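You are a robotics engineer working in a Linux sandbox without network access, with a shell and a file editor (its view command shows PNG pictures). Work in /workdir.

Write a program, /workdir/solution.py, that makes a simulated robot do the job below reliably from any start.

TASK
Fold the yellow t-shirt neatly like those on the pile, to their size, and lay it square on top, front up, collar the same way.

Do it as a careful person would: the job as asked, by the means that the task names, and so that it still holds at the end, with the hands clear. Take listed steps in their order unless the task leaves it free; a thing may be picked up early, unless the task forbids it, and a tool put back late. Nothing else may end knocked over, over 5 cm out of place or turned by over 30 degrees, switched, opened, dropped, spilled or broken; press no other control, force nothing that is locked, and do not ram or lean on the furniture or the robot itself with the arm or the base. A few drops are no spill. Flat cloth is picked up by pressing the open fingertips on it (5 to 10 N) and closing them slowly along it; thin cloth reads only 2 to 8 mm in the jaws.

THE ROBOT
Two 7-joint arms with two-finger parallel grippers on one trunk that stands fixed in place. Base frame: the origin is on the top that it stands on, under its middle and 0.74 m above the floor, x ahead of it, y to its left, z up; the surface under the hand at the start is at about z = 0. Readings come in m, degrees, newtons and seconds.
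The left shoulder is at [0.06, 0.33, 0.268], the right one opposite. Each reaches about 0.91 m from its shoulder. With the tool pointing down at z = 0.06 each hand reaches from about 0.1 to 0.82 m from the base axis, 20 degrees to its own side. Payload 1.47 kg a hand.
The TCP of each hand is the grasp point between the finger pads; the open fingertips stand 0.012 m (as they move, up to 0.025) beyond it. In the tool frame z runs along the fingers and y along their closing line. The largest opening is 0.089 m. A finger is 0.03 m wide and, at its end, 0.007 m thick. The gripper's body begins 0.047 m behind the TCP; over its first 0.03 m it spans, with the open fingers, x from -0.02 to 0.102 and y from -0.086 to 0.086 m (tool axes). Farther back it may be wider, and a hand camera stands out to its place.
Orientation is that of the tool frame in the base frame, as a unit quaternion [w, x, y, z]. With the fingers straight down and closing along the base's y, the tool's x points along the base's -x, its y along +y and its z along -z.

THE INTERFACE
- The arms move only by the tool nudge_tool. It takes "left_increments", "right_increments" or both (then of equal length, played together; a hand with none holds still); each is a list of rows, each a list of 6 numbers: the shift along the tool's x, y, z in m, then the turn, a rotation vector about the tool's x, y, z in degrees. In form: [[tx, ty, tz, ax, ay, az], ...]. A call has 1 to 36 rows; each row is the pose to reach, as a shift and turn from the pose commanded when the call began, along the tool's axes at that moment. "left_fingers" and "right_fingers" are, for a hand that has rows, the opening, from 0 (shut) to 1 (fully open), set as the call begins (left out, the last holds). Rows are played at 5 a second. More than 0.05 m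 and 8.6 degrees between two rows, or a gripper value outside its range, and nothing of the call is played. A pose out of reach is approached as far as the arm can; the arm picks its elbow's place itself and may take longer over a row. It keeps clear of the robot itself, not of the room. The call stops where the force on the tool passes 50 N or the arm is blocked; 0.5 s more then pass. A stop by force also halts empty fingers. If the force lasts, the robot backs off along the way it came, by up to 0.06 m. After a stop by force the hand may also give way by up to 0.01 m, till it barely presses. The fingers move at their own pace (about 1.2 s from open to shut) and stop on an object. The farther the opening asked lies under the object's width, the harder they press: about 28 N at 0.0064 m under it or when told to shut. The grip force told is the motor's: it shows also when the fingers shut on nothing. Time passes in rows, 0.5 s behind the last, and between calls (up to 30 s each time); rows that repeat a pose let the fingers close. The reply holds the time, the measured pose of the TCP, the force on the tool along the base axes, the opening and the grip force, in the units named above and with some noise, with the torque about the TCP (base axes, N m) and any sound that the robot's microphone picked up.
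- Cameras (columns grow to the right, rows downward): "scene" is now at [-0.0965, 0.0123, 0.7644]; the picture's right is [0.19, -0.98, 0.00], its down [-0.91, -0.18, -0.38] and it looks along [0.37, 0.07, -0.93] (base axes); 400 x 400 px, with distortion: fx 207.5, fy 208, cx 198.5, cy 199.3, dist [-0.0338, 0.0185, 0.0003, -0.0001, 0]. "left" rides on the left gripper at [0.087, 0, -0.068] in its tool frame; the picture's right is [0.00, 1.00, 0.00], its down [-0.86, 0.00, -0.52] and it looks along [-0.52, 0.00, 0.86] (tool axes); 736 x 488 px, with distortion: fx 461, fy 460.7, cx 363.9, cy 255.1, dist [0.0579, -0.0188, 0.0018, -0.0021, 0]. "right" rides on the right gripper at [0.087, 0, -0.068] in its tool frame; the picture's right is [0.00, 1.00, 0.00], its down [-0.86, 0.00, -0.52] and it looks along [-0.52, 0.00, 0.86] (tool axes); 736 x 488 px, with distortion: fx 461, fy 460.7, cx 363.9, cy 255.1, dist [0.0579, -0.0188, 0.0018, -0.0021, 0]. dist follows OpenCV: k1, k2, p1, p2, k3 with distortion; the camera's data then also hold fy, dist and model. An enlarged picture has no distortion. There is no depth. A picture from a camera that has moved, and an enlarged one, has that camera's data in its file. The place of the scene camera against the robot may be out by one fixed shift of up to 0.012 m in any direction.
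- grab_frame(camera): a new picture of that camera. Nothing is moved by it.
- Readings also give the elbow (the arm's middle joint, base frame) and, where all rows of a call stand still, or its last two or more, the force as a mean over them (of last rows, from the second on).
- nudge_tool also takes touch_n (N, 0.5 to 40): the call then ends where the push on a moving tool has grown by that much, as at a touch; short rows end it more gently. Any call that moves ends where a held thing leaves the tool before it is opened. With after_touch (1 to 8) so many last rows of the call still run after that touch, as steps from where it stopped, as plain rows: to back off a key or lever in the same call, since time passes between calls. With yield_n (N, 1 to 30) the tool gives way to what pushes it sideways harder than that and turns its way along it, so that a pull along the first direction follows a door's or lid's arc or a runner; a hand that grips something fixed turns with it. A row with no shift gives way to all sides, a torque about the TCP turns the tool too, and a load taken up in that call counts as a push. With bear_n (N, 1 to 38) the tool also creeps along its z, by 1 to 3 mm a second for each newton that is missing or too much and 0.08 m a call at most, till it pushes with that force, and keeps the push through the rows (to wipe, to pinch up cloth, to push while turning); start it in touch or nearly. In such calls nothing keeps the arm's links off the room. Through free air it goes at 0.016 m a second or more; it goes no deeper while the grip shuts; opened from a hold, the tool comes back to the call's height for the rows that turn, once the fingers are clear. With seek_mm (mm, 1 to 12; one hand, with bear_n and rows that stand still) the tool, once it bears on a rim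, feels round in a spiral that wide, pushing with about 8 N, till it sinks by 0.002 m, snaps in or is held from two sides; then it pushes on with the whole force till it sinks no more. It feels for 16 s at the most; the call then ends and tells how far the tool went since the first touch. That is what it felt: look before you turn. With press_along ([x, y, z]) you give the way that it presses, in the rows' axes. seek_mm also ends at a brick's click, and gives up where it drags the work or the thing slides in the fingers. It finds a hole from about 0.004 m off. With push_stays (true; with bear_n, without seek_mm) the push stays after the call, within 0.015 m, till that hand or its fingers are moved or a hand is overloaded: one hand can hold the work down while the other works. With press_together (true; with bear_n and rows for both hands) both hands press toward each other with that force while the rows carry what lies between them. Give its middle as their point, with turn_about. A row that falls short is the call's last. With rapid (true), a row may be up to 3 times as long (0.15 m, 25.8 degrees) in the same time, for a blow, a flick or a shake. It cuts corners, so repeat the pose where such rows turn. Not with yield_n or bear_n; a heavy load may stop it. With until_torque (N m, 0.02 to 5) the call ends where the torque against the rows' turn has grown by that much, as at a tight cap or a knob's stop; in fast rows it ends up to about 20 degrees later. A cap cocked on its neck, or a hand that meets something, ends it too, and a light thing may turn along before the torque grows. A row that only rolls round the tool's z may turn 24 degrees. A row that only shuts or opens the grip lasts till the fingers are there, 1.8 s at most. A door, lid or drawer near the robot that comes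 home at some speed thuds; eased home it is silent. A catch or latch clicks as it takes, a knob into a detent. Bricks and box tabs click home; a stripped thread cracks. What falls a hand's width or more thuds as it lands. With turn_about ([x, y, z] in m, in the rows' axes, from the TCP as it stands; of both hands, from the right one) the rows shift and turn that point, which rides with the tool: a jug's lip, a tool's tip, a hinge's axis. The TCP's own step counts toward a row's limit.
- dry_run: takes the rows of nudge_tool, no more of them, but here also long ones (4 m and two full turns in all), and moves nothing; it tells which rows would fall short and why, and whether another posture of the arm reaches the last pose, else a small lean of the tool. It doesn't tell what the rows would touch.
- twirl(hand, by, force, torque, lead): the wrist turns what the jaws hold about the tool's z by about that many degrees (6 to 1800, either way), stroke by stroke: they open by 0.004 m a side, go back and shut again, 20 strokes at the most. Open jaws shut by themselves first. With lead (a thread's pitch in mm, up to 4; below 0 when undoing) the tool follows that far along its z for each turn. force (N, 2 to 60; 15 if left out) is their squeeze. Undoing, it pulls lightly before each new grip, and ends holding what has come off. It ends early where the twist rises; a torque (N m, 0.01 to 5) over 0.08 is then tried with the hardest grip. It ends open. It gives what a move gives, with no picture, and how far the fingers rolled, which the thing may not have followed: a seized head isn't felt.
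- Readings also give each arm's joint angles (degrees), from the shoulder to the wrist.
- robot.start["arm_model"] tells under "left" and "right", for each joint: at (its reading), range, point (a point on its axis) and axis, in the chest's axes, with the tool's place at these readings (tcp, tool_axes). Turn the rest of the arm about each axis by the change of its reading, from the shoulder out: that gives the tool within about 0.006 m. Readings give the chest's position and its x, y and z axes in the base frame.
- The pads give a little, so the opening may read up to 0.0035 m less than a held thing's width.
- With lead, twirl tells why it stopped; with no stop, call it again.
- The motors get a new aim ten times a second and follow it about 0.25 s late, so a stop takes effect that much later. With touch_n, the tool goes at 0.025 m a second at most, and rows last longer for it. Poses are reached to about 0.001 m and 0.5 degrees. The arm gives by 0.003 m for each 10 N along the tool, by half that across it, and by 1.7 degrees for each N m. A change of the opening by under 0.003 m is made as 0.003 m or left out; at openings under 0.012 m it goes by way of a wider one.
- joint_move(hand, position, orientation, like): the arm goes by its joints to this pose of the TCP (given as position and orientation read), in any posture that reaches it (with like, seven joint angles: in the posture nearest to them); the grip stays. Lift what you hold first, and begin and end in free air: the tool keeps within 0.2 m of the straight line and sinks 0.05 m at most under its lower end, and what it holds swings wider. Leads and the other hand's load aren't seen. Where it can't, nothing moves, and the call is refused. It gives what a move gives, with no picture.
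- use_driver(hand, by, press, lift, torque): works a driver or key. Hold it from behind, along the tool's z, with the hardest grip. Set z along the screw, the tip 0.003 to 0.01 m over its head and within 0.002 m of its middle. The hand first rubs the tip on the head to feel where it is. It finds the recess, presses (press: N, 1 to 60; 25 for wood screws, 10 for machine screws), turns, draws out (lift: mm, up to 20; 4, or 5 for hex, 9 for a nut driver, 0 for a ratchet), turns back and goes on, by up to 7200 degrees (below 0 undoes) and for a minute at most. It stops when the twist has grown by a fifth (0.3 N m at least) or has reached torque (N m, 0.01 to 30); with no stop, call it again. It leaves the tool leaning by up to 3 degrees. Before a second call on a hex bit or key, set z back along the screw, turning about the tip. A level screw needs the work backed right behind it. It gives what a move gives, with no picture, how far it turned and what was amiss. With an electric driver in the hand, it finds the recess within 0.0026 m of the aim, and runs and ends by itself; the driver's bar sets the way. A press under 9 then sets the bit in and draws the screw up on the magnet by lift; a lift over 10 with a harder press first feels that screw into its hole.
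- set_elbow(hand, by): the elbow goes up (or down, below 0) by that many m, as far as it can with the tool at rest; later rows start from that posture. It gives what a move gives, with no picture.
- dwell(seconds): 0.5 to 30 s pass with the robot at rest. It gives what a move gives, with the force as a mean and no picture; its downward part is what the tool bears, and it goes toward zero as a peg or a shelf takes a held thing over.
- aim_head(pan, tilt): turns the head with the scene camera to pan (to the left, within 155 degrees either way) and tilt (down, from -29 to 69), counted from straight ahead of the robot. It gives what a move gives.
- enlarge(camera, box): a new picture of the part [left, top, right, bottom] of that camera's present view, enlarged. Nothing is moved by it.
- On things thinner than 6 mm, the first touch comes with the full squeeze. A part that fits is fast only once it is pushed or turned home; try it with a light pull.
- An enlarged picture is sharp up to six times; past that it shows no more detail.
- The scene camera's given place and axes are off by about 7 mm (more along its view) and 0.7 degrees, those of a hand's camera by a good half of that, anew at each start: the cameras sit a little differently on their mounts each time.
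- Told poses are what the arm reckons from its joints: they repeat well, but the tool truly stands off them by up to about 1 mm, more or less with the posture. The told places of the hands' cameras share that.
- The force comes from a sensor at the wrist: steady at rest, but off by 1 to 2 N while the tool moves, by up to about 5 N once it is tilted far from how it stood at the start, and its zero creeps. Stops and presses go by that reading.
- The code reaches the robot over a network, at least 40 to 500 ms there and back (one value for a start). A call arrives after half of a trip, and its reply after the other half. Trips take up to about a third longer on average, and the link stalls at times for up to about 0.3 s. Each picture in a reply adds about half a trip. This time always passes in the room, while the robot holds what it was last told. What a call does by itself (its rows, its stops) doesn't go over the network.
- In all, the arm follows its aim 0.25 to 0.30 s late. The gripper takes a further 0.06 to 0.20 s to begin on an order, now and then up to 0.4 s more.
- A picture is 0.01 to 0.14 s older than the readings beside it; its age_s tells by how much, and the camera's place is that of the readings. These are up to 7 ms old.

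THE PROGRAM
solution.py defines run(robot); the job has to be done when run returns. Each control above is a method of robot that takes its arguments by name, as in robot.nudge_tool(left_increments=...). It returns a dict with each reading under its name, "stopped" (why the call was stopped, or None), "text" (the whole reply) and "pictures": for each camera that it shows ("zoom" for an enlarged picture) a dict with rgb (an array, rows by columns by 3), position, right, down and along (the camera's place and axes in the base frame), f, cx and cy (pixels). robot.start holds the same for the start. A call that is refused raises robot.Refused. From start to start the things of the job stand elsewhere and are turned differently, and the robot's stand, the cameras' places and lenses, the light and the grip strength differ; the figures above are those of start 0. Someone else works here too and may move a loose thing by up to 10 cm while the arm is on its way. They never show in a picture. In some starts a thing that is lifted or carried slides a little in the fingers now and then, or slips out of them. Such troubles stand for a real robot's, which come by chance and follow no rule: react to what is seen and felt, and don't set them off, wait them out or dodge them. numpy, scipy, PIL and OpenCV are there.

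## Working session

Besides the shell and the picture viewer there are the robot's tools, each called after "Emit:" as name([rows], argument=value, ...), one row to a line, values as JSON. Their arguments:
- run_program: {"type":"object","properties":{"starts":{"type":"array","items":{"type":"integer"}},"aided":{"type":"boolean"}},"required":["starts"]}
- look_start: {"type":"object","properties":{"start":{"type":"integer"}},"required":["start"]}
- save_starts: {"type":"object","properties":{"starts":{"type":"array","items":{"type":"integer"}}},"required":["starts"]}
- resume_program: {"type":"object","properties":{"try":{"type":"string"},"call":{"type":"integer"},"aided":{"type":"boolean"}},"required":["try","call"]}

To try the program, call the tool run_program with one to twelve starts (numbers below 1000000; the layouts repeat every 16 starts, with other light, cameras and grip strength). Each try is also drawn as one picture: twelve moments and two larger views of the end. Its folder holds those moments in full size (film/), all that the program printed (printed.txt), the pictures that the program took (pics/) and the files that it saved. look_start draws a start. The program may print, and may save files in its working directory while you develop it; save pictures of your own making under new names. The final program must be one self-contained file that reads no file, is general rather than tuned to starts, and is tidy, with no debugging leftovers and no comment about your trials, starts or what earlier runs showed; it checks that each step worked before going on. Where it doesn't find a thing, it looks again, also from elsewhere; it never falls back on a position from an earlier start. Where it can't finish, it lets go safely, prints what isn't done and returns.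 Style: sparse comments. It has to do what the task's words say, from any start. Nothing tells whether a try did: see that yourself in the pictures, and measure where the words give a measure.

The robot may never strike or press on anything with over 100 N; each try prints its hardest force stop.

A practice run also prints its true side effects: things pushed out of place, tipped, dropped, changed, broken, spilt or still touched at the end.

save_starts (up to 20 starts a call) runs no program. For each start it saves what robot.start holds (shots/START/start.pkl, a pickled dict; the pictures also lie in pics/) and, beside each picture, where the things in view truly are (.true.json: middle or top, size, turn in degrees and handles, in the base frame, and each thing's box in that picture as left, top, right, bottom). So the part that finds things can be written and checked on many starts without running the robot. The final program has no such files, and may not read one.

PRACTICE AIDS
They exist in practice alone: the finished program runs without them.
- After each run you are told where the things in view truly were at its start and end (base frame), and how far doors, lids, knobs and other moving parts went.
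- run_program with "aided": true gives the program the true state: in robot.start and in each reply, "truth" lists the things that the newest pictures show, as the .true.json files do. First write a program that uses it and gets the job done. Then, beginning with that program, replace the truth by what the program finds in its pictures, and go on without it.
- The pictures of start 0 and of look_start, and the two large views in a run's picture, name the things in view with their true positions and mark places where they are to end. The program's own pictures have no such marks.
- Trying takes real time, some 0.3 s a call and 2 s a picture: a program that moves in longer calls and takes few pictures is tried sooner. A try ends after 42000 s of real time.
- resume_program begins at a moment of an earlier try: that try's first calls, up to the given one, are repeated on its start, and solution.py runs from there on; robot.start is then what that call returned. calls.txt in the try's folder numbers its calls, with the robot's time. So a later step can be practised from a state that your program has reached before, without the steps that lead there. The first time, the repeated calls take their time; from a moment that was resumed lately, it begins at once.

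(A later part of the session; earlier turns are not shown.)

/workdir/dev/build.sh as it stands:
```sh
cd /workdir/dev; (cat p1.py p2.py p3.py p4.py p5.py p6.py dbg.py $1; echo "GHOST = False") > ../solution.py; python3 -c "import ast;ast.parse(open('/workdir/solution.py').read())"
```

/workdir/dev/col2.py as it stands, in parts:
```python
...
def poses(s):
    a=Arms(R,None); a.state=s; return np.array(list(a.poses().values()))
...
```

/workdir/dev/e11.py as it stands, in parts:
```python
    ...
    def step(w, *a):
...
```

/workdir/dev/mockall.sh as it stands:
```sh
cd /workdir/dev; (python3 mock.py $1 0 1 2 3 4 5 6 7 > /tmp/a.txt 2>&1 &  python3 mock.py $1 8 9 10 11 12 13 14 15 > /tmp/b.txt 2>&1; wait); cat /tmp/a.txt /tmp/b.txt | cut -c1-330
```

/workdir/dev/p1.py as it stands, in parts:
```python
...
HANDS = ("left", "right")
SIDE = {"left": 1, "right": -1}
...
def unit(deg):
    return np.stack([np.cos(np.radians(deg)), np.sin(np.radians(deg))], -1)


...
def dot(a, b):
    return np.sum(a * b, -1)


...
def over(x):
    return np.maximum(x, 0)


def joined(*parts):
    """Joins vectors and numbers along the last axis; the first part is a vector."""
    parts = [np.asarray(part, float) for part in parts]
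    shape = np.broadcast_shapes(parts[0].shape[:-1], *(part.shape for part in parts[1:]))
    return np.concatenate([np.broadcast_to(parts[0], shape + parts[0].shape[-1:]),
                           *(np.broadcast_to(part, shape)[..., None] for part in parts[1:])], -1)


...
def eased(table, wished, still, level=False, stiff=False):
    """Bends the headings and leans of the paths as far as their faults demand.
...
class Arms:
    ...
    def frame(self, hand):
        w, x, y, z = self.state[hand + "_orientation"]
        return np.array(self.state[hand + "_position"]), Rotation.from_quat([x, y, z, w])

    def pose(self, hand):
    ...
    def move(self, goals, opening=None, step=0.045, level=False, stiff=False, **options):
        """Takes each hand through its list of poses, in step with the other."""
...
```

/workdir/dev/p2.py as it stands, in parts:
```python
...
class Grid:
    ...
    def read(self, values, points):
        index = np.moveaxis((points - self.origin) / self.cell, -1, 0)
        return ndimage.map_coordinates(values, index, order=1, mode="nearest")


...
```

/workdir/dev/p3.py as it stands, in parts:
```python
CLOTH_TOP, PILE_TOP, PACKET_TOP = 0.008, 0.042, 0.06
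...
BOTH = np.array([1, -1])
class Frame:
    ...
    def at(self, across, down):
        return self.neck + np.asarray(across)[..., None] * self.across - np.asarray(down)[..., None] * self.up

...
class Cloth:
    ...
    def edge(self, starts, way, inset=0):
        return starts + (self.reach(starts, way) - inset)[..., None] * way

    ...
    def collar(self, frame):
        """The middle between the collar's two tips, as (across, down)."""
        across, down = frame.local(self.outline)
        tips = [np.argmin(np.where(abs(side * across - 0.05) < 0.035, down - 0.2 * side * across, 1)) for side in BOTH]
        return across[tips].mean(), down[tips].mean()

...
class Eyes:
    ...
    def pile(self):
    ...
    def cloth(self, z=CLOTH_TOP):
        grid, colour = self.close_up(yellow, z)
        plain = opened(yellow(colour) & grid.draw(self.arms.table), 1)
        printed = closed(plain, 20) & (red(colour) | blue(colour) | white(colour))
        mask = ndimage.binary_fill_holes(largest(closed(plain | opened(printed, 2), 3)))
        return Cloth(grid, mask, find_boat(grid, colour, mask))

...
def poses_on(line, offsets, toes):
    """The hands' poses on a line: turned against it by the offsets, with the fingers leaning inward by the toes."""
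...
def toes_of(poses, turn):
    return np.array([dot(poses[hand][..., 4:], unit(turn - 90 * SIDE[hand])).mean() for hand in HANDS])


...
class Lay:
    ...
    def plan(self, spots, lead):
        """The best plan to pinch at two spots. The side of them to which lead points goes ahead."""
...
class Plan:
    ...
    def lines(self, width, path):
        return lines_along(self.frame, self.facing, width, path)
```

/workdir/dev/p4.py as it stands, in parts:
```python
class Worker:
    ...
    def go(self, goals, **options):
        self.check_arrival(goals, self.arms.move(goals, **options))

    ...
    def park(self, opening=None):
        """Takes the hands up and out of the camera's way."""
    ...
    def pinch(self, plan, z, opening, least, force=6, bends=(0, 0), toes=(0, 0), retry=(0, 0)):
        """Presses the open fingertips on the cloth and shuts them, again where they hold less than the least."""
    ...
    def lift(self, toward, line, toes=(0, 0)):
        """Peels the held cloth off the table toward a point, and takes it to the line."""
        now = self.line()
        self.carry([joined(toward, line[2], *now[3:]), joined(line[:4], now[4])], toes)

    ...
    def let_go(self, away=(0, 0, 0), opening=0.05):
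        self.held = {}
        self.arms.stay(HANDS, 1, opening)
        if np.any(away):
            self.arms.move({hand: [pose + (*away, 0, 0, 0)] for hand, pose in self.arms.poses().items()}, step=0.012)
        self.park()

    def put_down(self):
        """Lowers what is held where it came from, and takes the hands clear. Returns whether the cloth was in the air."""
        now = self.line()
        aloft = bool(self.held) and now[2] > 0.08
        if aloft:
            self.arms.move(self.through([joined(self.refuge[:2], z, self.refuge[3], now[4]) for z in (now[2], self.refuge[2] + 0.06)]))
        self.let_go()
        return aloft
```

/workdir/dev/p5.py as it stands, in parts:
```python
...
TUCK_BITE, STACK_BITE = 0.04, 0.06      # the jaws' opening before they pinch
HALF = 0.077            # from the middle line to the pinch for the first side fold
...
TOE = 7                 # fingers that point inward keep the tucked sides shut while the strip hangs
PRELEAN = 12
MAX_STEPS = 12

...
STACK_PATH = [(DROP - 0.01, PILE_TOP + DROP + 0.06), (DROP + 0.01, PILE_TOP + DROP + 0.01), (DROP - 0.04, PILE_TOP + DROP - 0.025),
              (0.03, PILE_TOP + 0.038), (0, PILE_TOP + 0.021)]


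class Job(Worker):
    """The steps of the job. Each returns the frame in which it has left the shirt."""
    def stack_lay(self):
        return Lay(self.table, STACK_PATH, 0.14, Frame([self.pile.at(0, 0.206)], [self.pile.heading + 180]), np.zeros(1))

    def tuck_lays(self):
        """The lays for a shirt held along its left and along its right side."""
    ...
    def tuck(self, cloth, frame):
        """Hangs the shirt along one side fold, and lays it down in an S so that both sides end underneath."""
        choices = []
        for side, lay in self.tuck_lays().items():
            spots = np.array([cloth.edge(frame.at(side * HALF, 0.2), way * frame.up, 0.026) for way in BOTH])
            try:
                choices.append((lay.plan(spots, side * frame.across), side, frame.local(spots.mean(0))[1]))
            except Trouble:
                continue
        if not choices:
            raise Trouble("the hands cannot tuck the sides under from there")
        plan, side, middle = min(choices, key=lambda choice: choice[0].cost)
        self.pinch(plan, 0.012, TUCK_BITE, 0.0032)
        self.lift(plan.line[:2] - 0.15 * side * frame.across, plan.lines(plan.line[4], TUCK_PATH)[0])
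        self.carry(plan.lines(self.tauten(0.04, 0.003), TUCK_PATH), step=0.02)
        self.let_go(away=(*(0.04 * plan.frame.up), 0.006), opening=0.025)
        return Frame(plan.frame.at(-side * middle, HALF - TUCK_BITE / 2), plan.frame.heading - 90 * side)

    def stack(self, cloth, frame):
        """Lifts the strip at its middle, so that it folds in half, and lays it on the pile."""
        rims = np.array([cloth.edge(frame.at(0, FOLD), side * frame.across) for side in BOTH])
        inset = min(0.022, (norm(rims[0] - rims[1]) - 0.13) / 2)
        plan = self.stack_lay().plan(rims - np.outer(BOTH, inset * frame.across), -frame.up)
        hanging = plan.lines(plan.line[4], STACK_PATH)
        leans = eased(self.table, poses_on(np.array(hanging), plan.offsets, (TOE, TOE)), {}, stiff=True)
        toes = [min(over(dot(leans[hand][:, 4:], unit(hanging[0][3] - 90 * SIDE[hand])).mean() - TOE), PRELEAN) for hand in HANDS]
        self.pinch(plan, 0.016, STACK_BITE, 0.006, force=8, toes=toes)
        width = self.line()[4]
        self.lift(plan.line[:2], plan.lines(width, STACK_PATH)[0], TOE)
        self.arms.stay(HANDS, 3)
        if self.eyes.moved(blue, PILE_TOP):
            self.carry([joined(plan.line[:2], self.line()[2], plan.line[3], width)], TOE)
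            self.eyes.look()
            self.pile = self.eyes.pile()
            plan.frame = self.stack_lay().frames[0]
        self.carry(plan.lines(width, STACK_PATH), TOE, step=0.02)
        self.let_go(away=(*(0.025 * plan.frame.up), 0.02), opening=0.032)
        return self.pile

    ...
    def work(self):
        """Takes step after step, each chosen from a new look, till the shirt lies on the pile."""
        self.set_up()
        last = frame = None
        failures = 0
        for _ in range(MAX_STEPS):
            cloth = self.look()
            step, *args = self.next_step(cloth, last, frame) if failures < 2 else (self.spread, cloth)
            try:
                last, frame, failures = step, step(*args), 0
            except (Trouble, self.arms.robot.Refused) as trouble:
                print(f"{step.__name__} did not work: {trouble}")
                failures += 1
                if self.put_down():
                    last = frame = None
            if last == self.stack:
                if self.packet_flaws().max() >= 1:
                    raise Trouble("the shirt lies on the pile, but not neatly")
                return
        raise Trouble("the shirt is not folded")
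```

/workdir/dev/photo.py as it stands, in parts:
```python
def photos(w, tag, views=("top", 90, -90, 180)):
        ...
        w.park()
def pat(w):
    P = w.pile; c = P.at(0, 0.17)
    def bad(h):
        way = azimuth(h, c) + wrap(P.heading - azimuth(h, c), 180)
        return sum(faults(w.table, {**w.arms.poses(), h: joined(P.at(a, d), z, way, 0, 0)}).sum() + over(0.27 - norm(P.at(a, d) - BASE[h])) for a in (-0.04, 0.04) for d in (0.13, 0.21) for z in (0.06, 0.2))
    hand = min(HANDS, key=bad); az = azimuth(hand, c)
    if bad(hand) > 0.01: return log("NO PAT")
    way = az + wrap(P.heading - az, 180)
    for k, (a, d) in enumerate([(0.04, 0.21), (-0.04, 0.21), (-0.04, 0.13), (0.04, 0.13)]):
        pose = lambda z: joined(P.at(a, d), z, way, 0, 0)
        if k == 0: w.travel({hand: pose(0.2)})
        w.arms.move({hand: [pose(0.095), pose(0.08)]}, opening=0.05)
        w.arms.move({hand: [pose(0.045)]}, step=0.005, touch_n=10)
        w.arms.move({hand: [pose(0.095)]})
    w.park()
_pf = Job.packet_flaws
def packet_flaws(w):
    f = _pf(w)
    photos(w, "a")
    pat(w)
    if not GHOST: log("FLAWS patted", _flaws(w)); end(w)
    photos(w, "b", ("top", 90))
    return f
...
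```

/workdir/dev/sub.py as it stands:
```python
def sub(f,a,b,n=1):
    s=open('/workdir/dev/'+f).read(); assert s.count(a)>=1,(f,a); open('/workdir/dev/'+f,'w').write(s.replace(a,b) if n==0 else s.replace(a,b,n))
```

```bash
cd /workdir; grep -A2 "touch_n': 10" runs/017_start62/log.txt | cut -c1-230 | head -20; tail -5 runs/017_start62/printed.txt; grep -h "^#" runs/017_start62/log.txt | tail -3 | cut -c1-200
```

```text
#144 {'touch_n': 10} rows=8 t=270.6 real=6033 
   l 0.379 0.075 0.048 h23 l(0,-1) F[-0.3, 0.1, 6.1] w0.0504 g2 q[25, 4, 13, 141, 0, 33, 61] sw0.01 ex0.12
   r 0.400 -0.330 0.330 h90 l(-0,-0) F[-0.2, 0.2, 0.2] w0.0317 g0 q[1, -26, 0, 121, 0, 85, -89] sw0.00 ex-0.02
--
#147 {'touch_n': 10} rows=8 t=275.3 real=6164 
   l 0.348 0.151 0.047 h23 l(0,0) F[-0.7, 0.8, 4.5] w0.0499 g1 q[22, -7, 10, 154, 2, 32, 53] sw0.01 ex0.07
   r 0.400 -0.330 0.330 h90 l(-0,-0) F[-0.3, -0.1, 0.3] w0.0317 g0 q[1, -26, 0, 121, 0, 85, -89] sw0.00 ex-0.02
--
#150 {'touch_n': 10} rows=8 t=279.9 real=6275 
   l 0.274 0.120 0.048 h23 l(-0,0) F[-0.4, 1.0, 7.7] w0.0499 g1 q[28, -16, 18, 162, 8, 33, 61] sw0.03 ex0.02
   r 0.400 -0.330 0.330 h90 l(-0,-0) F[-0.3, 0.0, 0.2] w0.0317 g0 q[1, -26, 0, 121, 0, 85, -89] sw0.00 ex-0.02
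--
#153 {'touch_n': 10} rows=8 t=284.8 real=6437 stopped in row 8 (left hand): the force on the tool changed by as much as was asked; the commanded pose now lies on the row's line
   l 0.305 0.046 0.051 h23 l(-0,-0) F[-0.8, 1.1, 4.9] w0.0495 g0 q[26, -1, 22, 147, 1, 34, 70] sw0.00 ex0.09
   r 0.400 -0.330 0.330 h90 l(-0,-0) F[-0.3, -0.1, 0.1] w0.0317 g0 q[1, -26, 0, 121, 0, 85, -89] sw0.00 ex-0.02
The shirt lies folded on the pile.
#165 joint_move right t=302.0 real=6524 
#167 {} rows=1 t=303.0 real=6529 
#168 joint_move right t=305.4 real=6536 
```

```bash
cd /workdir/dev; cat > ed13b.py <<'EOF'
from sub import sub
sub('p4.py','''in self.arms.poses().items()}, step=0.012)
        self.park()
''','''in self.arms.poses().items()}, step=0.012)

    def pat(self, offsets, lines):
        """Presses the fingertips lightly on the cloth at each line."""
        for line in lines:
            ends = np.array([self.line(), line])
            ends[:, 2] = line[2] + 0.05
            self.go(poses_on(ends, offsets, (0, 0)))
            self.arms.move(poses_on(line[None], offsets, (0, 0)), step=0.007, touch_n=10)
''')
sub('p4.py','''        self.let_go()
        return aloft''','''        self.let_go()
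        self.park()
        return aloft''')
sub('p5.py','''                last, frame, failures = step, step(*args), 0
''','''                last, frame, failures = step, step(*args), 0
                self.park()
''')
sub('p5.py','''        for side, lay in self.tuck_lays().items():
            spots = np.array([cloth.edge(frame.at(side * HALF, 0.2), way * frame.up, 0.026) for way in BOTH])
''','''        collar = np.clip(cloth.collar(frame)[0], -0.018, 0.018)
        for side, lay in self.tuck_lays().items():
            spots = np.array([cloth.edge(frame.at(side * HALF + shift, 0.2), way * frame.up, 0.026)
                              for way, shift in zip(BOTH, (collar, 0))])
''')
sub('p5.py','''        hanging = plan.lines(plan.line[4], STACK_PATH)
        leans = eased(self.table, poses_on(np.array(hanging), plan.offsets, (TOE, TOE)), {}, stiff=True)
        toes = [min(over(dot(leans[hand][:, 4:], unit(hanging[0][3] - 90 * SIDE[hand])).mean() - TOE), PRELEAN) for hand in HANDS]
        self.pinch(plan, 0.016, STACK_BITE, 0.006, force=8, toes=toes)
        width = self.line()[4]
        self.lift(plan.line[:2], plan.lines(width, STACK_PATH)[0], TOE)
''','''        lines = np.array(plan.lines(plan.line[4], STACK_PATH))
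        hanging = eased(self.table, poses_on(lines, plan.offsets, (TOE, TOE)), {}, stiff=True)
        bends = [np.mean(hanging[hand][:, 3] - lines[:, 3]) - plan.offsets[hand] for hand in HANDS]
        self.pinch(plan, 0.016, STACK_BITE, 0.006, force=8, bends=np.clip(bends, -MAX_BEND, MAX_BEND),
                   toes=np.clip(toes_of(hanging, lines[0, 3]) - TOE, 0, MAX_BEND))
        width, toes = self.line()[4], toes_of(self.arms.poses(), plan.line[3]) + TOE
        self.lift(plan.line[:2], plan.lines(width, STACK_PATH)[0], toes)
''')
sub('p5.py','plan.line[3], width)], TOE)','plan.line[3], width)], toes)')
sub('p5.py','''STACK_PATH), TOE, step=0.02)
        self.let_go(away=(*(0.025 * plan.frame.up), 0.02), opening=0.032)
''','''STACK_PATH), toes, step=0.02)
        self.let_go(away=(*(0.025 * plan.frame.up), 0.02), opening=0.032)
        self.pat(plan.offsets, plan.lines(width, PATS))
''')
sub('p5.py','PRELEAN = 12\n','MAX_BEND = 12\n')
sub('p5.py','''(0, PILE_TOP + 0.021)]
''','''(0, PILE_TOP + 0.021)]
PATS = [(down, PILE_TOP + 0.004) for down in (0.075, 0.04, 0.005)]
''')
sub('p5.py','self.pile.at(0, 0.206)','self.pile.at(0, 0.204)')
EOF
python3 ed13b.py
python3 - <<'EOF'
s=open('/workdir/dev/photo.py').read()
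i=s.index('def pat(w)'); 
s=s[:i]+'''_pf = Job.packet_flaws
def packet_flaws(w):
    f = _pf(w)
    photos(w, "a", ("top", 90, -90))
    return f
Job.packet_flaws = packet_flaws
'''
open('/workdir/dev/photo.py','w').write(s)
EOF
cat e11.py photo.py > e13.py; bash mockall.sh e13.py > /tmp/mock.txt; grep -v "^   STEP" /tmp/mock.txt | cut -c1-260
```

```text
The shirt lies folded on the pile.
0 sim 159 cpu 41
   PLAN cost 0.348 [0.403 0.188 0.    0.108 0.373] {'left': -90, 'right': 89} [ 0.4  -0.04] -120.0 -1.0 crowd 0.004 cpu 2.3
   WORST lean 41 right 50
   LEANS |z0.02 o 0 0 b 0 0 y -1 0|z0.31 o -6 -6 b 0 -2 y -1 0|z0.14 o -6 -6 b 0 -22 y -1 0|z0.06 o -6 -6 b 0 -31 y -4 3|z0.06 o -6 -6 b 0 -31 y -4 3
The shirt lies folded on the pile.
1 sim 158 cpu 30
   PLAN cost 0.600 [ 0.461 -0.073  0.    29.844  0.373] {'left': -90, 'right': 90} [ 0.44 -0.12] 40.0 1.0 crowd 0.000 cpu 1.9
      FAULTS [0.    0.    0.    0.    0.    0.014 0.    0.    0.   ] {'l': [0.18, 0.38, 0.26, 76.0, -35.03, 0.99], 'r': [0.15, 0.25, 0.26, -84.43, -30.2, 5.01]} #49 {} rows=9 t=115.1 real=70 
   WORST lean 31 right 69
   LEANS |z0.02 o 0 0 b 0 0 y 0 10|z0.31 o -7 -6 b 0 -1 y 0 10|z0.31 o -7 -6 b -5 0 y 0 17|z0.31 o -7 -6 b -15 0 y 0 18|z0.31 o -7 -6 b -23 0 y 0 18|z0.31 o -7 -6 b -29 0 y 0 17|z0.24 o -7 0 b -28 -23 y 0 17|z0.06 o -7 -5 b -9 -7 y 0 10|z0.06 o -7 -5 b -9 -7 y
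The shirt lies folded on the pile.
2 sim 159 cpu 35
   PLAN cost 0.536 [ 0.441 -0.093  0.    29.844  0.373] {'left': -89, 'right': 89} [ 0.4  -0.06] 50.0 1.0 crowd 0.000 cpu 1.8
      FAULTS [0.   0.   0.   0.   0.   0.01 0.   0.   0.  ] {'l': [0.2, 0.39, 0.26, 74.0, -30.57, 0.93], 'r': [0.16, 0.26, 0.26, -85.69, -22.11, 5.76]} #50 {} rows=8 t=116.2 real=106 
   WORST lean 31 right 70
   LEANS |z0.02 o 0 0 b 0 0 y 0 11|z0.31 o -7 -6 b -3 0 y 0 12|z0.31 o -7 -6 b -8 0 y 0 16|z0.31 o -7 -6 b -18 0 y 0 18|z0.31 o -7 -7 b -24 0 y 0 18|z0.24 o -7 -1 b -24 -17 y 0 17|z0.06 o -7 -6 b -9 -3 y 0 11|z0.06 o -7 -6 b -9 -3 y 0 11
The shirt lies folded on the pile.
3 sim 156 cpu 34
   PLAN cost 0.307 [ 0.454 -0.152  0.    20.178  0.374] {'left': -90, 'right': 90} [ 0.44 -0.12] 40.0 1.0 crowd 0.002 cpu 1.8
   WORST lean 34 left 50
   LEANS |z0.02 o 0 0 b 0 0 y 0 0|z0.31 o -7 -7 b -3 0 y 0 0|z0.31 o -6 -7 b -33 0 y 0 0|z0.22 o -6 -6 b -26 0 y 0 0|z0.06 o -7 -6 b -7 0 y 0 0|z0.06 o -7 -6 b -7 0 y 0 0
The shirt lies folded on the pile.
4 sim 157 cpu 30
   PLAN cost 0.484 [ 0.441 -0.053  0.    29.844  0.373] {'left': -90, 'right': 89} [ 0.44 -0.12] 40.0 1.0 crowd 0.000 cpu 2.1
   WORST lean 31 right 69
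   LEANS |z0.02 o 0 0 b 0 0 y 0 0|z0.31 o -7 -6 b -1 0 y 0 2|z0.31 o -7 -6 b -9 0 y 0 3|z0.31 o -7 -6 b -20 0 y 0 0|z0.31 o -7 -7 b -27 0 y 0 0|z0.06 o -7 -6 b -8 0 y 0 0|z0.06 o -7 -6 b -8 0 y 0 0
The shirt lies folded on the pile.
5 sim 156 cpu 35
   PLAN cost 0.419 [ 0.461 -0.093  0.    29.844  0.373] {'left': -90, 'right': 89} [ 0.46 -0.12] 40.0 1.0 crowd 0.000 cpu 2.2
   WORST lean 31 left 51
   LEANS |z0.02 o 0 0 b 0 0 y 0 0|z0.31 o -6 -7 b -3 0 y 0 0|z0.31 o -7 -7 b -12 0 y 0 0|z0.31 o -7 -7 b -24 0 y 0 0|z0.31 o -6 -7 b -30 0 y 0 0|z0.06 o -6 -7 b 0 12 y 0 0|z0.06 o -6 -7 b 0 12 y 0 0
The shirt lies folded on the pile.
6 sim 153 cpu 33
   PLAN cost 0.063 [ 0.342 -0.069  0.    50.102  0.374] {'left': -90, 'right': -89} [ 0.46 -0.14] -120.0 -1.0 crowd 0.000 cpu 1.9
   WORST lean 35 left 20
   LEANS |z0.02 o -12 -9 b 0 0 y 0 0|z0.31 o -19 -16 b 0 0 y 0 0|z0.06 o -19 -16 b 0 0 y 0 0|z0.06 o -19 -16 b 0 0 y 0 0
The shirt lies folded on the pile.
7 sim 158 cpu 31
   PLAN cost 0.245 [ 0.312  0.019  0.    40.034  0.374] {'left': -90, 'right': -89} [ 0.46 -0.14] -120.0 -1.0 crowd 0.000 cpu 1.5
   WORST lean 31 right 62
   LEANS |z0.02 o -9 -11 b 0 0 y 1 0|z0.31 o -16 -18 b 0 0 y 1 0|z0.31 o -16 -18 b 0 0 y 1 0|z0.06 o -16 -18 b -8 0 y 1 0|z0.06 o -16 -18 b -8 0 y 1 0
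The shirt lies folded on the pile.
8 sim 155 cpu 33
   PLAN cost 0.180 [ 0.434 -0.252  0.    20.178  0.374] {'left': -90, 'right': 90} [ 0.48 -0.24] 30.0 1.0 crowd 0.005 cpu 2.2
   WORST lean 44 left 28
   LEANS |z0.02 o 6 -5 b 1 -1 y -13 12|z0.31 o -1 -9 b 7 -13 y -13 12|z0.31 o 0 -8 b 1 -18 y -13 12|z0.31 o 0 -10 b 0 -5 y -13 21|z0.31 o 2 -10 b -10 -3 y -13 27|z0.06 o 0 -11 b 0 -2 y -13 12|z0.06 o 0 -11 b 0 -2 y -13 12
The shirt lies folded on the pile.
9 sim 166 cpu 28
   PLAN cost 0.544 [ 0.467 -0.237  0.     9.956  0.373] {'left': -89, 'right': 90} [ 0.46 -0.26] 20.0 1.0 crowd 0.000 cpu 1.4
   WORST lean 45 left 31
   LEANS |z0.02 o 9 -7 b 1 -1 y -10 10|z0.31 o 0 -8 b 7 -30 y -10 10|z0.31 o 1 -6 b 2 -38 y -10 11|z0.31 o 2 -3 b 0 -34 y -10 18|z0.31 o 8 -13 b -31 -4 y -10 18|z0.24 o 7 -12 b -31 -6 y -10 17|z0.06 o 2 -14 b -2 -3 y -10 10|z0.06 o 2 -14 b -2 -3 y -10 10
The shirt lies folded on the pile.
10 sim 161 cpu 25
   PLAN cost 0.571 [ 0.434 -0.112  0.    20.178  0.374] {'left': -90, 'right': 89} [ 0.38 -0.06] 50.0 1.0 crowd 0.003 cpu 1.8
      FAULTS [0.    0.017 0.    0.    0.    0.    0.    0.    0.   ] {'l': [0.15, 0.29, 0.26, 109.0, -45.95, -21.83], 'r': [0.19, 0.16, 0.26, -71.0, -2.28, 6.62]} #50 {} rows=12 t=118.6 real=86 
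   WORST lean 42 left 55
   LEANS |z0.02 o 0 0 b 0 0 y 0 0|z0.31 o -7 -7 b -6 -4 y 0 0|z0.31 o -7 -7 b -28 -1 y 0 0|z0.31 o -6 -7 b -41 -1 y 0 0|z0.24 o -6 -6 b -41 0 y 0 0|z0.06 o -6 -6 b -13 0 y 0 0|z0.06 o -6 -6 b -13 0 y 0 0
The shirt lies folded on the pile.
11 sim 164 cpu 32
   PLAN cost 0.570 [ 0.467 -0.177  0.     9.956  0.373] {'left': -90, 'right': 90} [ 0.4  -0.04] 30.0 1.0 crowd 0.000 cpu 1.5
   WORST lean 31 right 72
   LEANS |z0.02 o -11 -11 b 0 0 y 0 0|z0.31 o -18 -18 b -3 3 y 0 0|z0.31 o -18 -18 b -13 0 y 0 0|z0.31 o -18 -18 b -20 0 y 0 0|z0.31 o -18 -18 b -24 0 y 0 0|z0.06 o -18 -18 b -7 0 y 0 0|z0.06 o -18 -18 b -7 0 y 0 0
The shirt lies folded on the pile.
12 sim 169 cpu 31
      FAULTS [0.    0.    0.    0.    0.    0.    0.022 0.    0.   ] {'l': [0.39, 0.04, 0.28, -180.0, 0.0, 0.0], 'r': [0.42, -0.33, 0.24, -175.43, 0.12, 3.41]} #1 {} rows=2 t=1.1 real=119 
   PLAN cost 0.767 [ 0.407 -0.217  0.     9.956  0.373] {'left': -90, 'right': 89} [ 0.38 -0.06] 20.0 1.0 crowd 0.004 cpu 1.0
      FAULTS [0.    0.019 0.    0.    0.    0.    0.    0.    0.   ] {'l': [0.15, 0.34, 0.26, 96.11, -50.1, -23.67], 'r': [0.16, 0.2, 0.26, 91.92, -0.63, 18.15]} #54 {} rows=20 t=127.0 real=150 
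   WORST lean 39 left 59
   LEANS |z0.02 o -11 -11 b 0 0 y 4 0|z0.31 o -18 -18 b 0 2 y 4 0|z0.31 o -19 -18 b -19 0 y 4 0|z0.31 o -20 -18 b -27 0 y 4 0|z0.31 o -20 -18 b -32 0 y 4 0|z0.06 o -19 -18 b -12 0 y 4 0|z0.06 o -19 -18 b -12 0 y 4 0
The shirt lies folded on the pile.
13 sim 158 cpu 39
   PLAN cost 0.218 [0.403 0.188 0.    0.108 0.373] {'left': -90, 'right': 89} [ 0.42 -0.04] -120.0 -1.0 crowd 0.004 cpu 2.5
   WORST lean 34 left 5
   LEANS |z0.02 o 0 0 b 0 0 y 0 0|z0.31 o -6 -6 b 0 0 y 0 0|z0.14 o -6 -6 b 0 -13 y 0 0|z0.06 o -6 -6 b 0 -22 y 0 0|z0.06 o -6 -6 b 0 -22 y 0 0
The shirt lies folded on the pile.
14 sim 165 cpu 33
      FAULTS [0.026 0.    0.    0.    0.    0.    0.    0.    0.   ] {'l': [0.57, -0.4, 0.02, -70.0, 32.81, -48.27], 'r': [0.35, -0.48, 0.02, -70.0, -0.14, 0.01]} #25 {} rows=8 t=61.1 real=211 
   PLAN cost 0.222 [ 0.474 -0.252  0.    20.178  0.374] {'left': -90, 'right': 90} [ 0.48 -0.2 ] 30.0 1.0 crowd 0.012 cpu 2.0
   WORST lean 58 left 28
   LEANS |z0.02 o 0 0 b 0 0 y -9 0|z0.31 o -6 -6 b -1 -10 y -9 0|z0.31 o -6 -6 b -1 -8 y -9 0|z0.31 o 5 -6 b -24 0 y -16 0|z0.24 o 4 -7 b -24 0 y -15 0|z0.17 o -3 -6 b -16 0 y -9 0|z0.06 o -6 -6 b -1 0 y -9 0|z0.06 o -6 -6 b -1 0 y -9 0
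The shirt lies folded on the pile.
15 sim 155 cpu 43
   PLAN cost 0.193 [0.393 0.278 0.    9.821 0.373] {'left': -90, 'right': 90} [0.42 0.08] -150.0 -1.0 crowd 0.003 cpu 2.3
   WORST lean 30 right 58
   LEANS |z0.02 o -12 -9 b -1 0 y -5 -2|z0.31 o -19 -16 b 0 0 y -5 -2|z0.17 o -19 -16 b 0 -1 y -6 -2|z0.06 o -19 -17 b 0 -5 y -13 -2|z0.06 o -19 -17 b 0 -5 y -13 -2
```

```bash
cd /workdir/dev; python3 - <<'EOF'
from sub import sub
sub('p5.py',"toes_of(self.arms.poses(), plan.line[3]) + TOE","over(toes_of(self.arms.poses(), plan.line[3])) + TOE")
EOF
python3 mock.py e13.py 8 | cut -c1-250; grep -A2 "touch_n': 10" /tmp/mock8.txt | cut -c1-150; python3 mock.py e13.py 7 | tail -1 | cut -c1-250; grep -B3 -A2 "touch_n': 10" /tmp/mock7.txt | cut -c1-150; bash build.sh e13.py
```

```text
The shirt lies folded on the pile.
8 sim 155 cpu 20
   STEP spread   PLAN cost 0.010 [ 0.303 -0.203  0.    25.786  0.214] {'left': -89, 'right': -89} [ 0.3  -0.28] -170.0 -1.0 crowd 0.000 cpu 1.1
   STEP by_hem   PLAN cost 0.339 [ 0.491 -0.247  0.     9.549  0.236] {'left': 0, 'right': 0} [ 0.42 -0.44] -70.0 1.0 crowd 0.017 cpu 1.6
   STEP tuck   PLAN cost 0.229 [ 0.289 -0.306  0.    20.178  0.372] {'left': -90, 'right': 90} [ 0.36 -0.3 ] -160.0 -1.0 crowd 0.004 cpu 1.8
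   PLAN cost 0.180 [ 0.434 -0.252  0.    20.178  0.374] {'left': -90, 'right': 90} [ 0.48 -0.24] 30.0 1.0 crowd 0.005 cpu 1.9
   STEP stack   PLAN cost 0.135 [  0.437  -0.28    0.    -60.147   0.139] {'left': 90, 'right': -89} [0.411 0.073] 328.0 1.0 crowd 0.000 cpu 0.0
   WORST lean 44 left 28
   LEANS |z0.02 o 6 -5 b 1 -1 y -13 12|z0.31 o -8 -9 b 5 -13 y -13 12|z0.31 o -7 -8 b 1 -18 y -13 12|z0.31 o -6 -9 b -1 -6 y -13 21|z0.31 o -4 -10 b -9 -2 y -13 27|z0.06 o -6 -11 b -1 -2 y -13 12|z0.06 o -6 -11 b -1 -2 y -13 12
   LEANS |z0.02 o -9 -11 b 0 0 y 1 0|z0.31 o -16 -18 b 0 0 y 1 0|z0.31 o -16 -18 b 0 0 y 1 0|z0.06 o -16 -18 b -8 0 y 1 0|z0.06 o -16 -18 b -8 0 y 1 0
```

```bash
cd /workdir/dev; cat ghost.py; tail -30 /tmp/mock7.txt | cut -c1-170
```

```text
GHOST = True
_move, _stay = Arms.move, Arms.stay
def gmove(self, goals, opening=None, step=0.045, level=False, **options):
    if options.pop("touch_n", None) and len(goals) == 2:
        a, b = goals["left"][-1], goals["right"][-1]; d = (a - b)[:2] / norm((a - b)[:2]) * (0.05 if step > 0.01 else 0.015)
        a[:2] -= d; b[:2] += d
    for way in goals.values():
        for p in way: p[2] = max(p[2], FLOOR)
    return _move(self, goals, opening, 0.045, level, **options)
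Arms.move = gmove
def gstay(self, hands, rows, opening=None, **o):
    if opening is not None: CALLS.append(('nudge_tool', {'left_fingers': opening}, self.state))
Arms.stay = gstay
Arms.force = lambda self, hand: np.array([0, 0, 6])
Arms.width = lambda self, hand: 0.008
Worker.check_hold = lambda self: None
def go(self, goals, **options): self.arms.move(goals, **options)
Worker.go = go
snap = lambda *a: None
#54 joint_move right t=134.6 real=18 
   l 0.354 0.160 0.330 h-23 l(0,0) F[0.0, 0.0, 0.0] w0.0888 g0 q[29, -20, 0, 120, 0, 80, 6] sw0.00 ex0.14
   r 0.400 -0.330 0.330 h-27 l(0,0) F[0.0, 0.0, 0.0] w0.0888 g0 q[0, -20, 0, 120, 0, 80, 27] sw0.00 ex0.05
#55 joint_move right t=138.1 real=18 
   l 0.354 0.160 0.330 h-23 l(0,0) F[0.0, 0.0, 0.0] w0.0888 g0 q[29, -20, 0, 120, 0, 80, 6] sw0.00 ex0.14
   r 0.376 -0.260 0.280 h-90 l(0,-31) F[0.0, 0.0, 0.0] w0.0888 g0 q[12, -20, 0, 120, 0, 80, 101] sw0.00 ex0.05
#56 {} rows=1 t=139.0 real=18 
   l 0.354 0.160 0.330 h-23 l(0,0) F[0.0, 0.0, 0.0] w0.0888 g0 q[0, 0, 0, 0, 0, 0, 6] sw0.00 ex0.14
   r 0.376 -0.260 0.280 h-90 l(0,-31) F[0.0, 0.0, 0.0] w0.0888 g0 q[0, 0, 0, 0, 0, 0, 104] sw0.00 ex0.05
#57 joint_move right t=142.5 real=18 
   l 0.354 0.160 0.330 h-23 l(0,0) F[0.0, 0.0, 0.0] w0.0888 g0 q[0, 0, 0, 0, 0, 0, 6] sw0.00 ex0.14
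   r 0.400 -0.330 0.330 h-90 l(0,0) F[0.0, 0.0, 0.0] w0.0888 g0 q[0, -20, 0, 120, 0, 80, 89] sw0.00 ex0.05
#58 joint_move left t=146.0 real=18 
   l 0.243 -0.259 0.170 h-207 l(0,0) F[0.0, 0.0, 0.0] w0.0888 g0 q[72, -20, 0, 120, 0, 80, -134] sw0.00 ex0.14
   r 0.400 -0.330 0.330 h-90 l(0,0) F[0.0, 0.0, 0.0] w0.0888 g0 q[0, -20, 0, 120, 0, 80, 89] sw0.00 ex0.05
#59 {} rows=1 t=146.9 real=18 
   l 0.243 -0.259 0.170 h-207 l(0,0) F[0.0, 0.0, 0.0] w0.0888 g0 q[0, 0, 0, 0, 0, 0, -134] sw0.00 ex0.14
   r 0.400 -0.330 0.330 h-90 l(0,0) F[0.0, 0.0, 0.0] w0.0888 g0 q[0, 0, 0, 0, 0, 0, 89] sw0.00 ex0.05
#60 joint_move left t=150.4 real=18 
   l 0.354 0.160 0.330 h-120 l(0,0) F[0.0, 0.0, 0.0] w0.0888 g0 q[29, -20, 0, 120, 0, 80, -90] sw0.00 ex0.14
   r 0.400 -0.330 0.330 h-90 l(0,0) F[0.0, 0.0, 0.0] w0.0888 g0 q[0, 0, 0, 0, 0, 0, 89] sw0.00 ex0.05
#61 joint_move right t=153.9 real=18 
   l 0.354 0.160 0.330 h-120 l(0,0) F[0.0, 0.0, 0.0] w0.0888 g0 q[29, -20, 0, 120, 0, 80, -90] sw0.00 ex0.14
   r 0.510 -0.396 0.170 h-27 l(0,0) F[0.0, 0.0, 0.0] w0.0888 g0 q[-8, -20, 0, 120, 0, 80, 18] sw0.00 ex0.05
#62 {} rows=1 t=154.8 real=18 
   l 0.354 0.160 0.330 h-120 l(0,0) F[0.0, 0.0, 0.0] w0.0888 g0 q[0, 0, 0, 0, 0, 0, -90] sw0.00 ex0.14
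   r 0.510 -0.396 0.170 h-27 l(0,0) F[0.0, 0.0, 0.0] w0.0888 g0 q[0, 0, 0, 0, 0, 0, 18] sw0.00 ex0.05
#63 joint_move right t=158.3 real=18 
   l 0.354 0.160 0.330 h-120 l(0,0) F[0.0, 0.0, 0.0] w0.0888 g0 q[0, 0, 0, 0, 0, 0, -90] sw0.00 ex0.14
   r 0.400 -0.330 0.330 h-27 l(0,0) F[0.0, 0.0, 0.0] w0.0888 g0 q[0, -20, 0, 120, 0, 80, 26] sw0.00 ex0.05
```

```bash
cd /workdir/dev; sed -i 's/if options.pop("touch_n", None) and len(goals) == 2:/if options.pop("touch_n", None) == 2.5 and len(goals) == 2:/' ghost.py; python3 mock.py e13.py 7 0 > /dev/null; for n in 7 0; do awk '/STEP stack/{f=1} f' /tmp/mock$n.txt | grep -v PLAN | sed -n '13,52p' | cut -c1-60 | paste - - - | cut -c1-200; done; bash build.sh e13.py
```

```text
   r 0.488 -0.260 0.309 h-30 l(-16,9) F[0.0, 0.0, 0.0] w0.08	#43 {} rows=1 t=113.1 real=16 	   l 0.364 -0.200 0.309 h-25 l(15,-8) F[0.0, 0.0, 0.0] w0.08
   r 0.488 -0.263 0.309 h-27 l(-17,8) F[0.0, 0.0, 0.0] w0.08	#44 {} rows=11 t=116.0 real=16 	   l 0.274 -0.375 0.063 h-25 l(11,-15) F[0.0, 0.0, 0.0] w0.0
   r 0.398 -0.438 0.063 h-27 l(-17,8) F[0.0, 0.0, 0.0] w0.08	#45 {} rows=1 t=116.9 real=16 	   l 0.263 -0.397 0.083 h-25 l(10,-15) F[0.0, 0.0, 0.0] w0.0
   r 0.387 -0.461 0.083 h-27 l(-17,8) F[0.0, 0.0, 0.0] w0.08	#46 {} rows=7 t=119.0 real=16 	   l 0.308 -0.308 0.096 h-26 l(1,-11) F[0.0, 0.0, 0.0] w0.08
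   r 0.432 -0.371 0.096 h-27 l(-7,12) F[0.0, 0.0, 0.0] w0.08	#47 {} rows=3 t=120.3 real=16 	   l 0.308 -0.308 0.046 h-26 l(8,-6) F[0.0, 0.0, 0.0] w0.088
   r 0.432 -0.371 0.046 h-27 l(-10,6) F[0.0, 0.0, 0.0] w0.08	#48 {} rows=3 t=121.6 real=16 	   l 0.293 -0.340 0.096 h-24 l(7,-10) F[0.0, 0.0, 0.0] w0.08
   r 0.416 -0.403 0.096 h-27 l(-9,8) F[0.0, 0.0, 0.0] w0.088	#49 {} rows=2 t=122.7 real=16 	   l 0.293 -0.340 0.046 h-26 l(8,-7) F[0.0, 0.0, 0.0] w0.088
   r 0.416 -0.403 0.046 h-27 l(-9,6) F[0.0, 0.0, 0.0] w0.088	#50 {} rows=3 t=124.0 real=16 	   l 0.277 -0.371 0.096 h-27 l(6,-12) F[0.0, 0.0, 0.0] w0.08
   r 0.401 -0.434 0.096 h-27 l(-7,8) F[0.0, 0.0, 0.0] w0.088	#51 {} rows=3 t=125.3 real=16 	   l 0.277 -0.371 0.046 h-27 l(7,-10) F[0.0, 0.0, 0.0] w0.08
   r 0.401 -0.434 0.046 h-27 l(-8,7) F[0.0, 0.0, 0.0] w0.088	#52 {} rows=3 t=126.6 real=16 	   l 0.263 -0.353 0.150 h-27 l(8,-13) F[0.0, 0.0, 0.0] w0.08
   r 0.414 -0.447 0.150 h-27 l(-8,8) F[0.0, 0.0, 0.0] w0.088	#53 joint_move left t=130.1 real=16 	   l 0.354 0.160 0.330 h-27 l(0,0) F[0.0, 0.0, 0.0] w0.0888 
   r 0.414 -0.447 0.150 h-27 l(-8,8) F[0.0, 0.0, 0.0] w0.088	#54 joint_move right t=133.6 real=16 	   l 0.354 0.160 0.330 h-27 l(0,0) F[0.0, 0.0, 0.0] w0.0888 
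   r 0.400 -0.330 0.330 h-27 l(0,0) F[0.0, 0.0, 0.0] w0.0888	#55 joint_move right t=137.1 real=16 	   l 0.354 0.160 0.330 h-27 l(0,0) F[0.0, 0.0, 0.0] w0.0888 
   r 0.376 -0.260 0.280 h-90 l(0,-31) F[0.0, 0.0, 0.0] w0.08		
   r 0.326 -0.228 0.309 h-89 l(-3,7) F[0.0, 0.0, 0.0] w0.088	#41 {} rows=8 t=111.1 real=42 	   l 0.214 -0.089 0.138 h89 l(-0,-7) F[0.0, 0.0, 0.0] w0.088
   r 0.214 -0.228 0.138 h-89 l(-22,7) F[0.0, 0.0, 0.0] w0.08	#42 {} rows=3 t=112.4 real=42 	   l 0.130 -0.089 0.063 h85 l(0,-7) F[0.0, 0.0, 0.0] w0.0887
   r 0.129 -0.227 0.063 h-87 l(-32,6) F[0.0, 0.0, 0.0] w0.08	#43 {} rows=2 t=113.5 real=42 	   l 0.104 -0.089 0.083 h83 l(-1,-7) F[0.0, 0.0, 0.0] w0.088
   r 0.104 -0.227 0.083 h-78 l(-41,1) F[0.0, 0.0, 0.0] w0.08	#44 {} rows=8 t=115.8 real=42 	   l 0.104 -0.089 0.096 h82 l(-0,-3) F[0.0, 0.0, 0.0] w0.088
   r 0.104 -0.227 0.096 h-75 l(-25,-17) F[0.0, 0.0, 0.0] w0.	#45 {} rows=3 t=117.1 real=42 	   l 0.205 -0.089 0.096 h90 l(-0,-4) F[0.0, 0.0, 0.0] w0.088
   r 0.205 -0.227 0.096 h-79 l(-17,-11) F[0.0, 0.0, 0.0] w0.	#46 {} rows=4 t=118.6 real=42 	   l 0.205 -0.089 0.046 h90 l(1,-1) F[0.0, 0.0, 0.0] w0.0887
   r 0.205 -0.227 0.046 h-90 l(-9,-4) F[0.0, 0.0, 0.0] w0.08	#47 {} rows=3 t=119.9 real=42 	   l 0.170 -0.089 0.096 h90 l(1,-1) F[0.0, 0.0, 0.0] w0.0887
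   r 0.170 -0.227 0.096 h-90 l(-18,-12) F[0.0, 0.0, 0.0] w0.	#48 {} rows=4 t=121.4 real=42 	   l 0.170 -0.089 0.046 h90 l(1,-3) F[0.0, 0.0, 0.0] w0.0887
   r 0.170 -0.227 0.046 h-90 l(-13,-9) F[0.0, 0.0, 0.0] w0.0	#49 {} rows=4 t=122.9 real=42 	   l 0.135 -0.089 0.096 h85 l(2,-3) F[0.0, 0.0, 0.0] w0.0887
   r 0.135 -0.227 0.096 h-87 l(-21,-16) F[0.0, 0.0, 0.0] w0.	#50 {} rows=5 t=124.6 real=42 	   l 0.135 -0.089 0.046 h85 l(1,-3) F[0.0, 0.0, 0.0] w0.0887
   r 0.135 -0.227 0.046 h-82 l(-17,-12) F[0.0, 0.0, 0.0] w0.	#51 {} rows=3 t=125.9 real=43 	   l 0.132 -0.084 0.150 h85 l(1,-3) F[0.0, 0.0, 0.0] w0.0887
   r 0.167 -0.205 0.150 h-82 l(-19,-14) F[0.0, 0.0, 0.0] w0.	#52 {} rows=4 t=127.4 real=43 	   l 0.221 0.054 0.210 h85 l(0,-0) F[0.0, 0.0, 0.0] w0.0887 
   r 0.167 -0.205 0.150 h-82 l(-19,-14) F[0.0, 0.0, 0.0] w0.	#53 {} rows=2 t=128.5 real=43 	   l 0.266 0.123 0.240 h85 l(-1,0) F[0.0, 0.0, 0.0] w0.0887 
   r 0.167 -0.205 0.150 h-82 l(-19,-14) F[0.0, 0.0, 0.0] w0.		
```

```bash
cd /workdir/dev; python3 - <<'EOF'
from sub import sub
sub('p4.py','''            ends = np.array([self.line(), line])
            ends[:, 2] = line[2] + 0.05
            self.go(poses_on(ends, offsets, (0, 0)))
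            self.arms.move(poses_on(line[None], offsets, (0, 0)), step=0.007, touch_n=10)
''','''            now, goals = self.arms.poses(), poses_on(line, offsets, (0, 0))
            self.arms.move({hand: [joined(pose[:2], line[2] + 0.05, *pose[3:]) for pose in (now[hand], goals[hand])] for hand in HANDS})
            self.arms.move({hand: [goal] for hand, goal in goals.items()}, step=0.007, touch_n=10)
''')
EOF
python3 mock.py e13.py 0 | grep -i "fault\|error\|shirt"; awk '/STEP stack/{f=1} f' /tmp/mock0.txt | grep -v PLAN | sed -n '14,46p' | cut -c1-50 | paste - - - | cut -c1-200; bash build.sh e13.py
```

```text
The shirt lies folded on the pile.
#41 {} rows=8 t=111.1 real=25 	   l 0.214 -0.089 0.138 h89 l(-0,-7) F[0.0, 0.0, 0	   r 0.214 -0.228 0.138 h-89 l(-22,7) F[0.0, 0.0, 
#42 {} rows=3 t=112.4 real=25 	   l 0.130 -0.089 0.063 h85 l(0,-7) F[0.0, 0.0, 0.	   r 0.129 -0.227 0.063 h-87 l(-32,6) F[0.0, 0.0, 
#43 {} rows=2 t=113.5 real=26 	   l 0.104 -0.089 0.083 h83 l(-1,-7) F[0.0, 0.0, 0	   r 0.104 -0.227 0.083 h-78 l(-41,1) F[0.0, 0.0, 
#44 {} rows=3 t=114.8 real=26 	   l 0.130 -0.089 0.096 h85 l(-0,-5) F[0.0, 0.0, 0	   r 0.129 -0.227 0.096 h-81 l(-31,-4) F[0.0, 0.0,
#45 {} rows=6 t=116.7 real=26 	   l 0.205 -0.089 0.096 h90 l(2,-4) F[0.0, 0.0, 0.	   r 0.205 -0.227 0.096 h-90 l(-12,-10) F[0.0, 0.0
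#46 {} rows=3 t=118.0 real=26 	   l 0.205 -0.089 0.046 h90 l(0,-1) F[0.0, 0.0, 0.	   r 0.205 -0.227 0.046 h-90 l(-9,-4) F[0.0, 0.0, 
#47 {} rows=4 t=119.5 real=26 	   l 0.170 -0.089 0.096 h90 l(2,-2) F[0.0, 0.0, 0.	   r 0.170 -0.227 0.096 h-90 l(-18,-12) F[0.0, 0.0
#48 {} rows=4 t=121.0 real=26 	   l 0.170 -0.089 0.046 h90 l(1,-2) F[0.0, 0.0, 0.	   r 0.170 -0.227 0.046 h-90 l(-13,-9) F[0.0, 0.0,
#49 {} rows=5 t=122.7 real=26 	   l 0.135 -0.089 0.096 h85 l(1,-1) F[0.0, 0.0, 0.	   r 0.135 -0.227 0.096 h-87 l(-22,-16) F[0.0, 0.0
#50 {} rows=5 t=124.4 real=26 	   l 0.135 -0.089 0.046 h85 l(2,-3) F[0.0, 0.0, 0.	   r 0.135 -0.227 0.046 h-82 l(-17,-12) F[0.0, 0.0
#51 {} rows=3 t=125.7 real=26 	   l 0.131 -0.084 0.150 h85 l(2,-3) F[0.0, 0.0, 0.	   r 0.166 -0.205 0.150 h-82 l(-19,-14) F[0.0, 0.0
```

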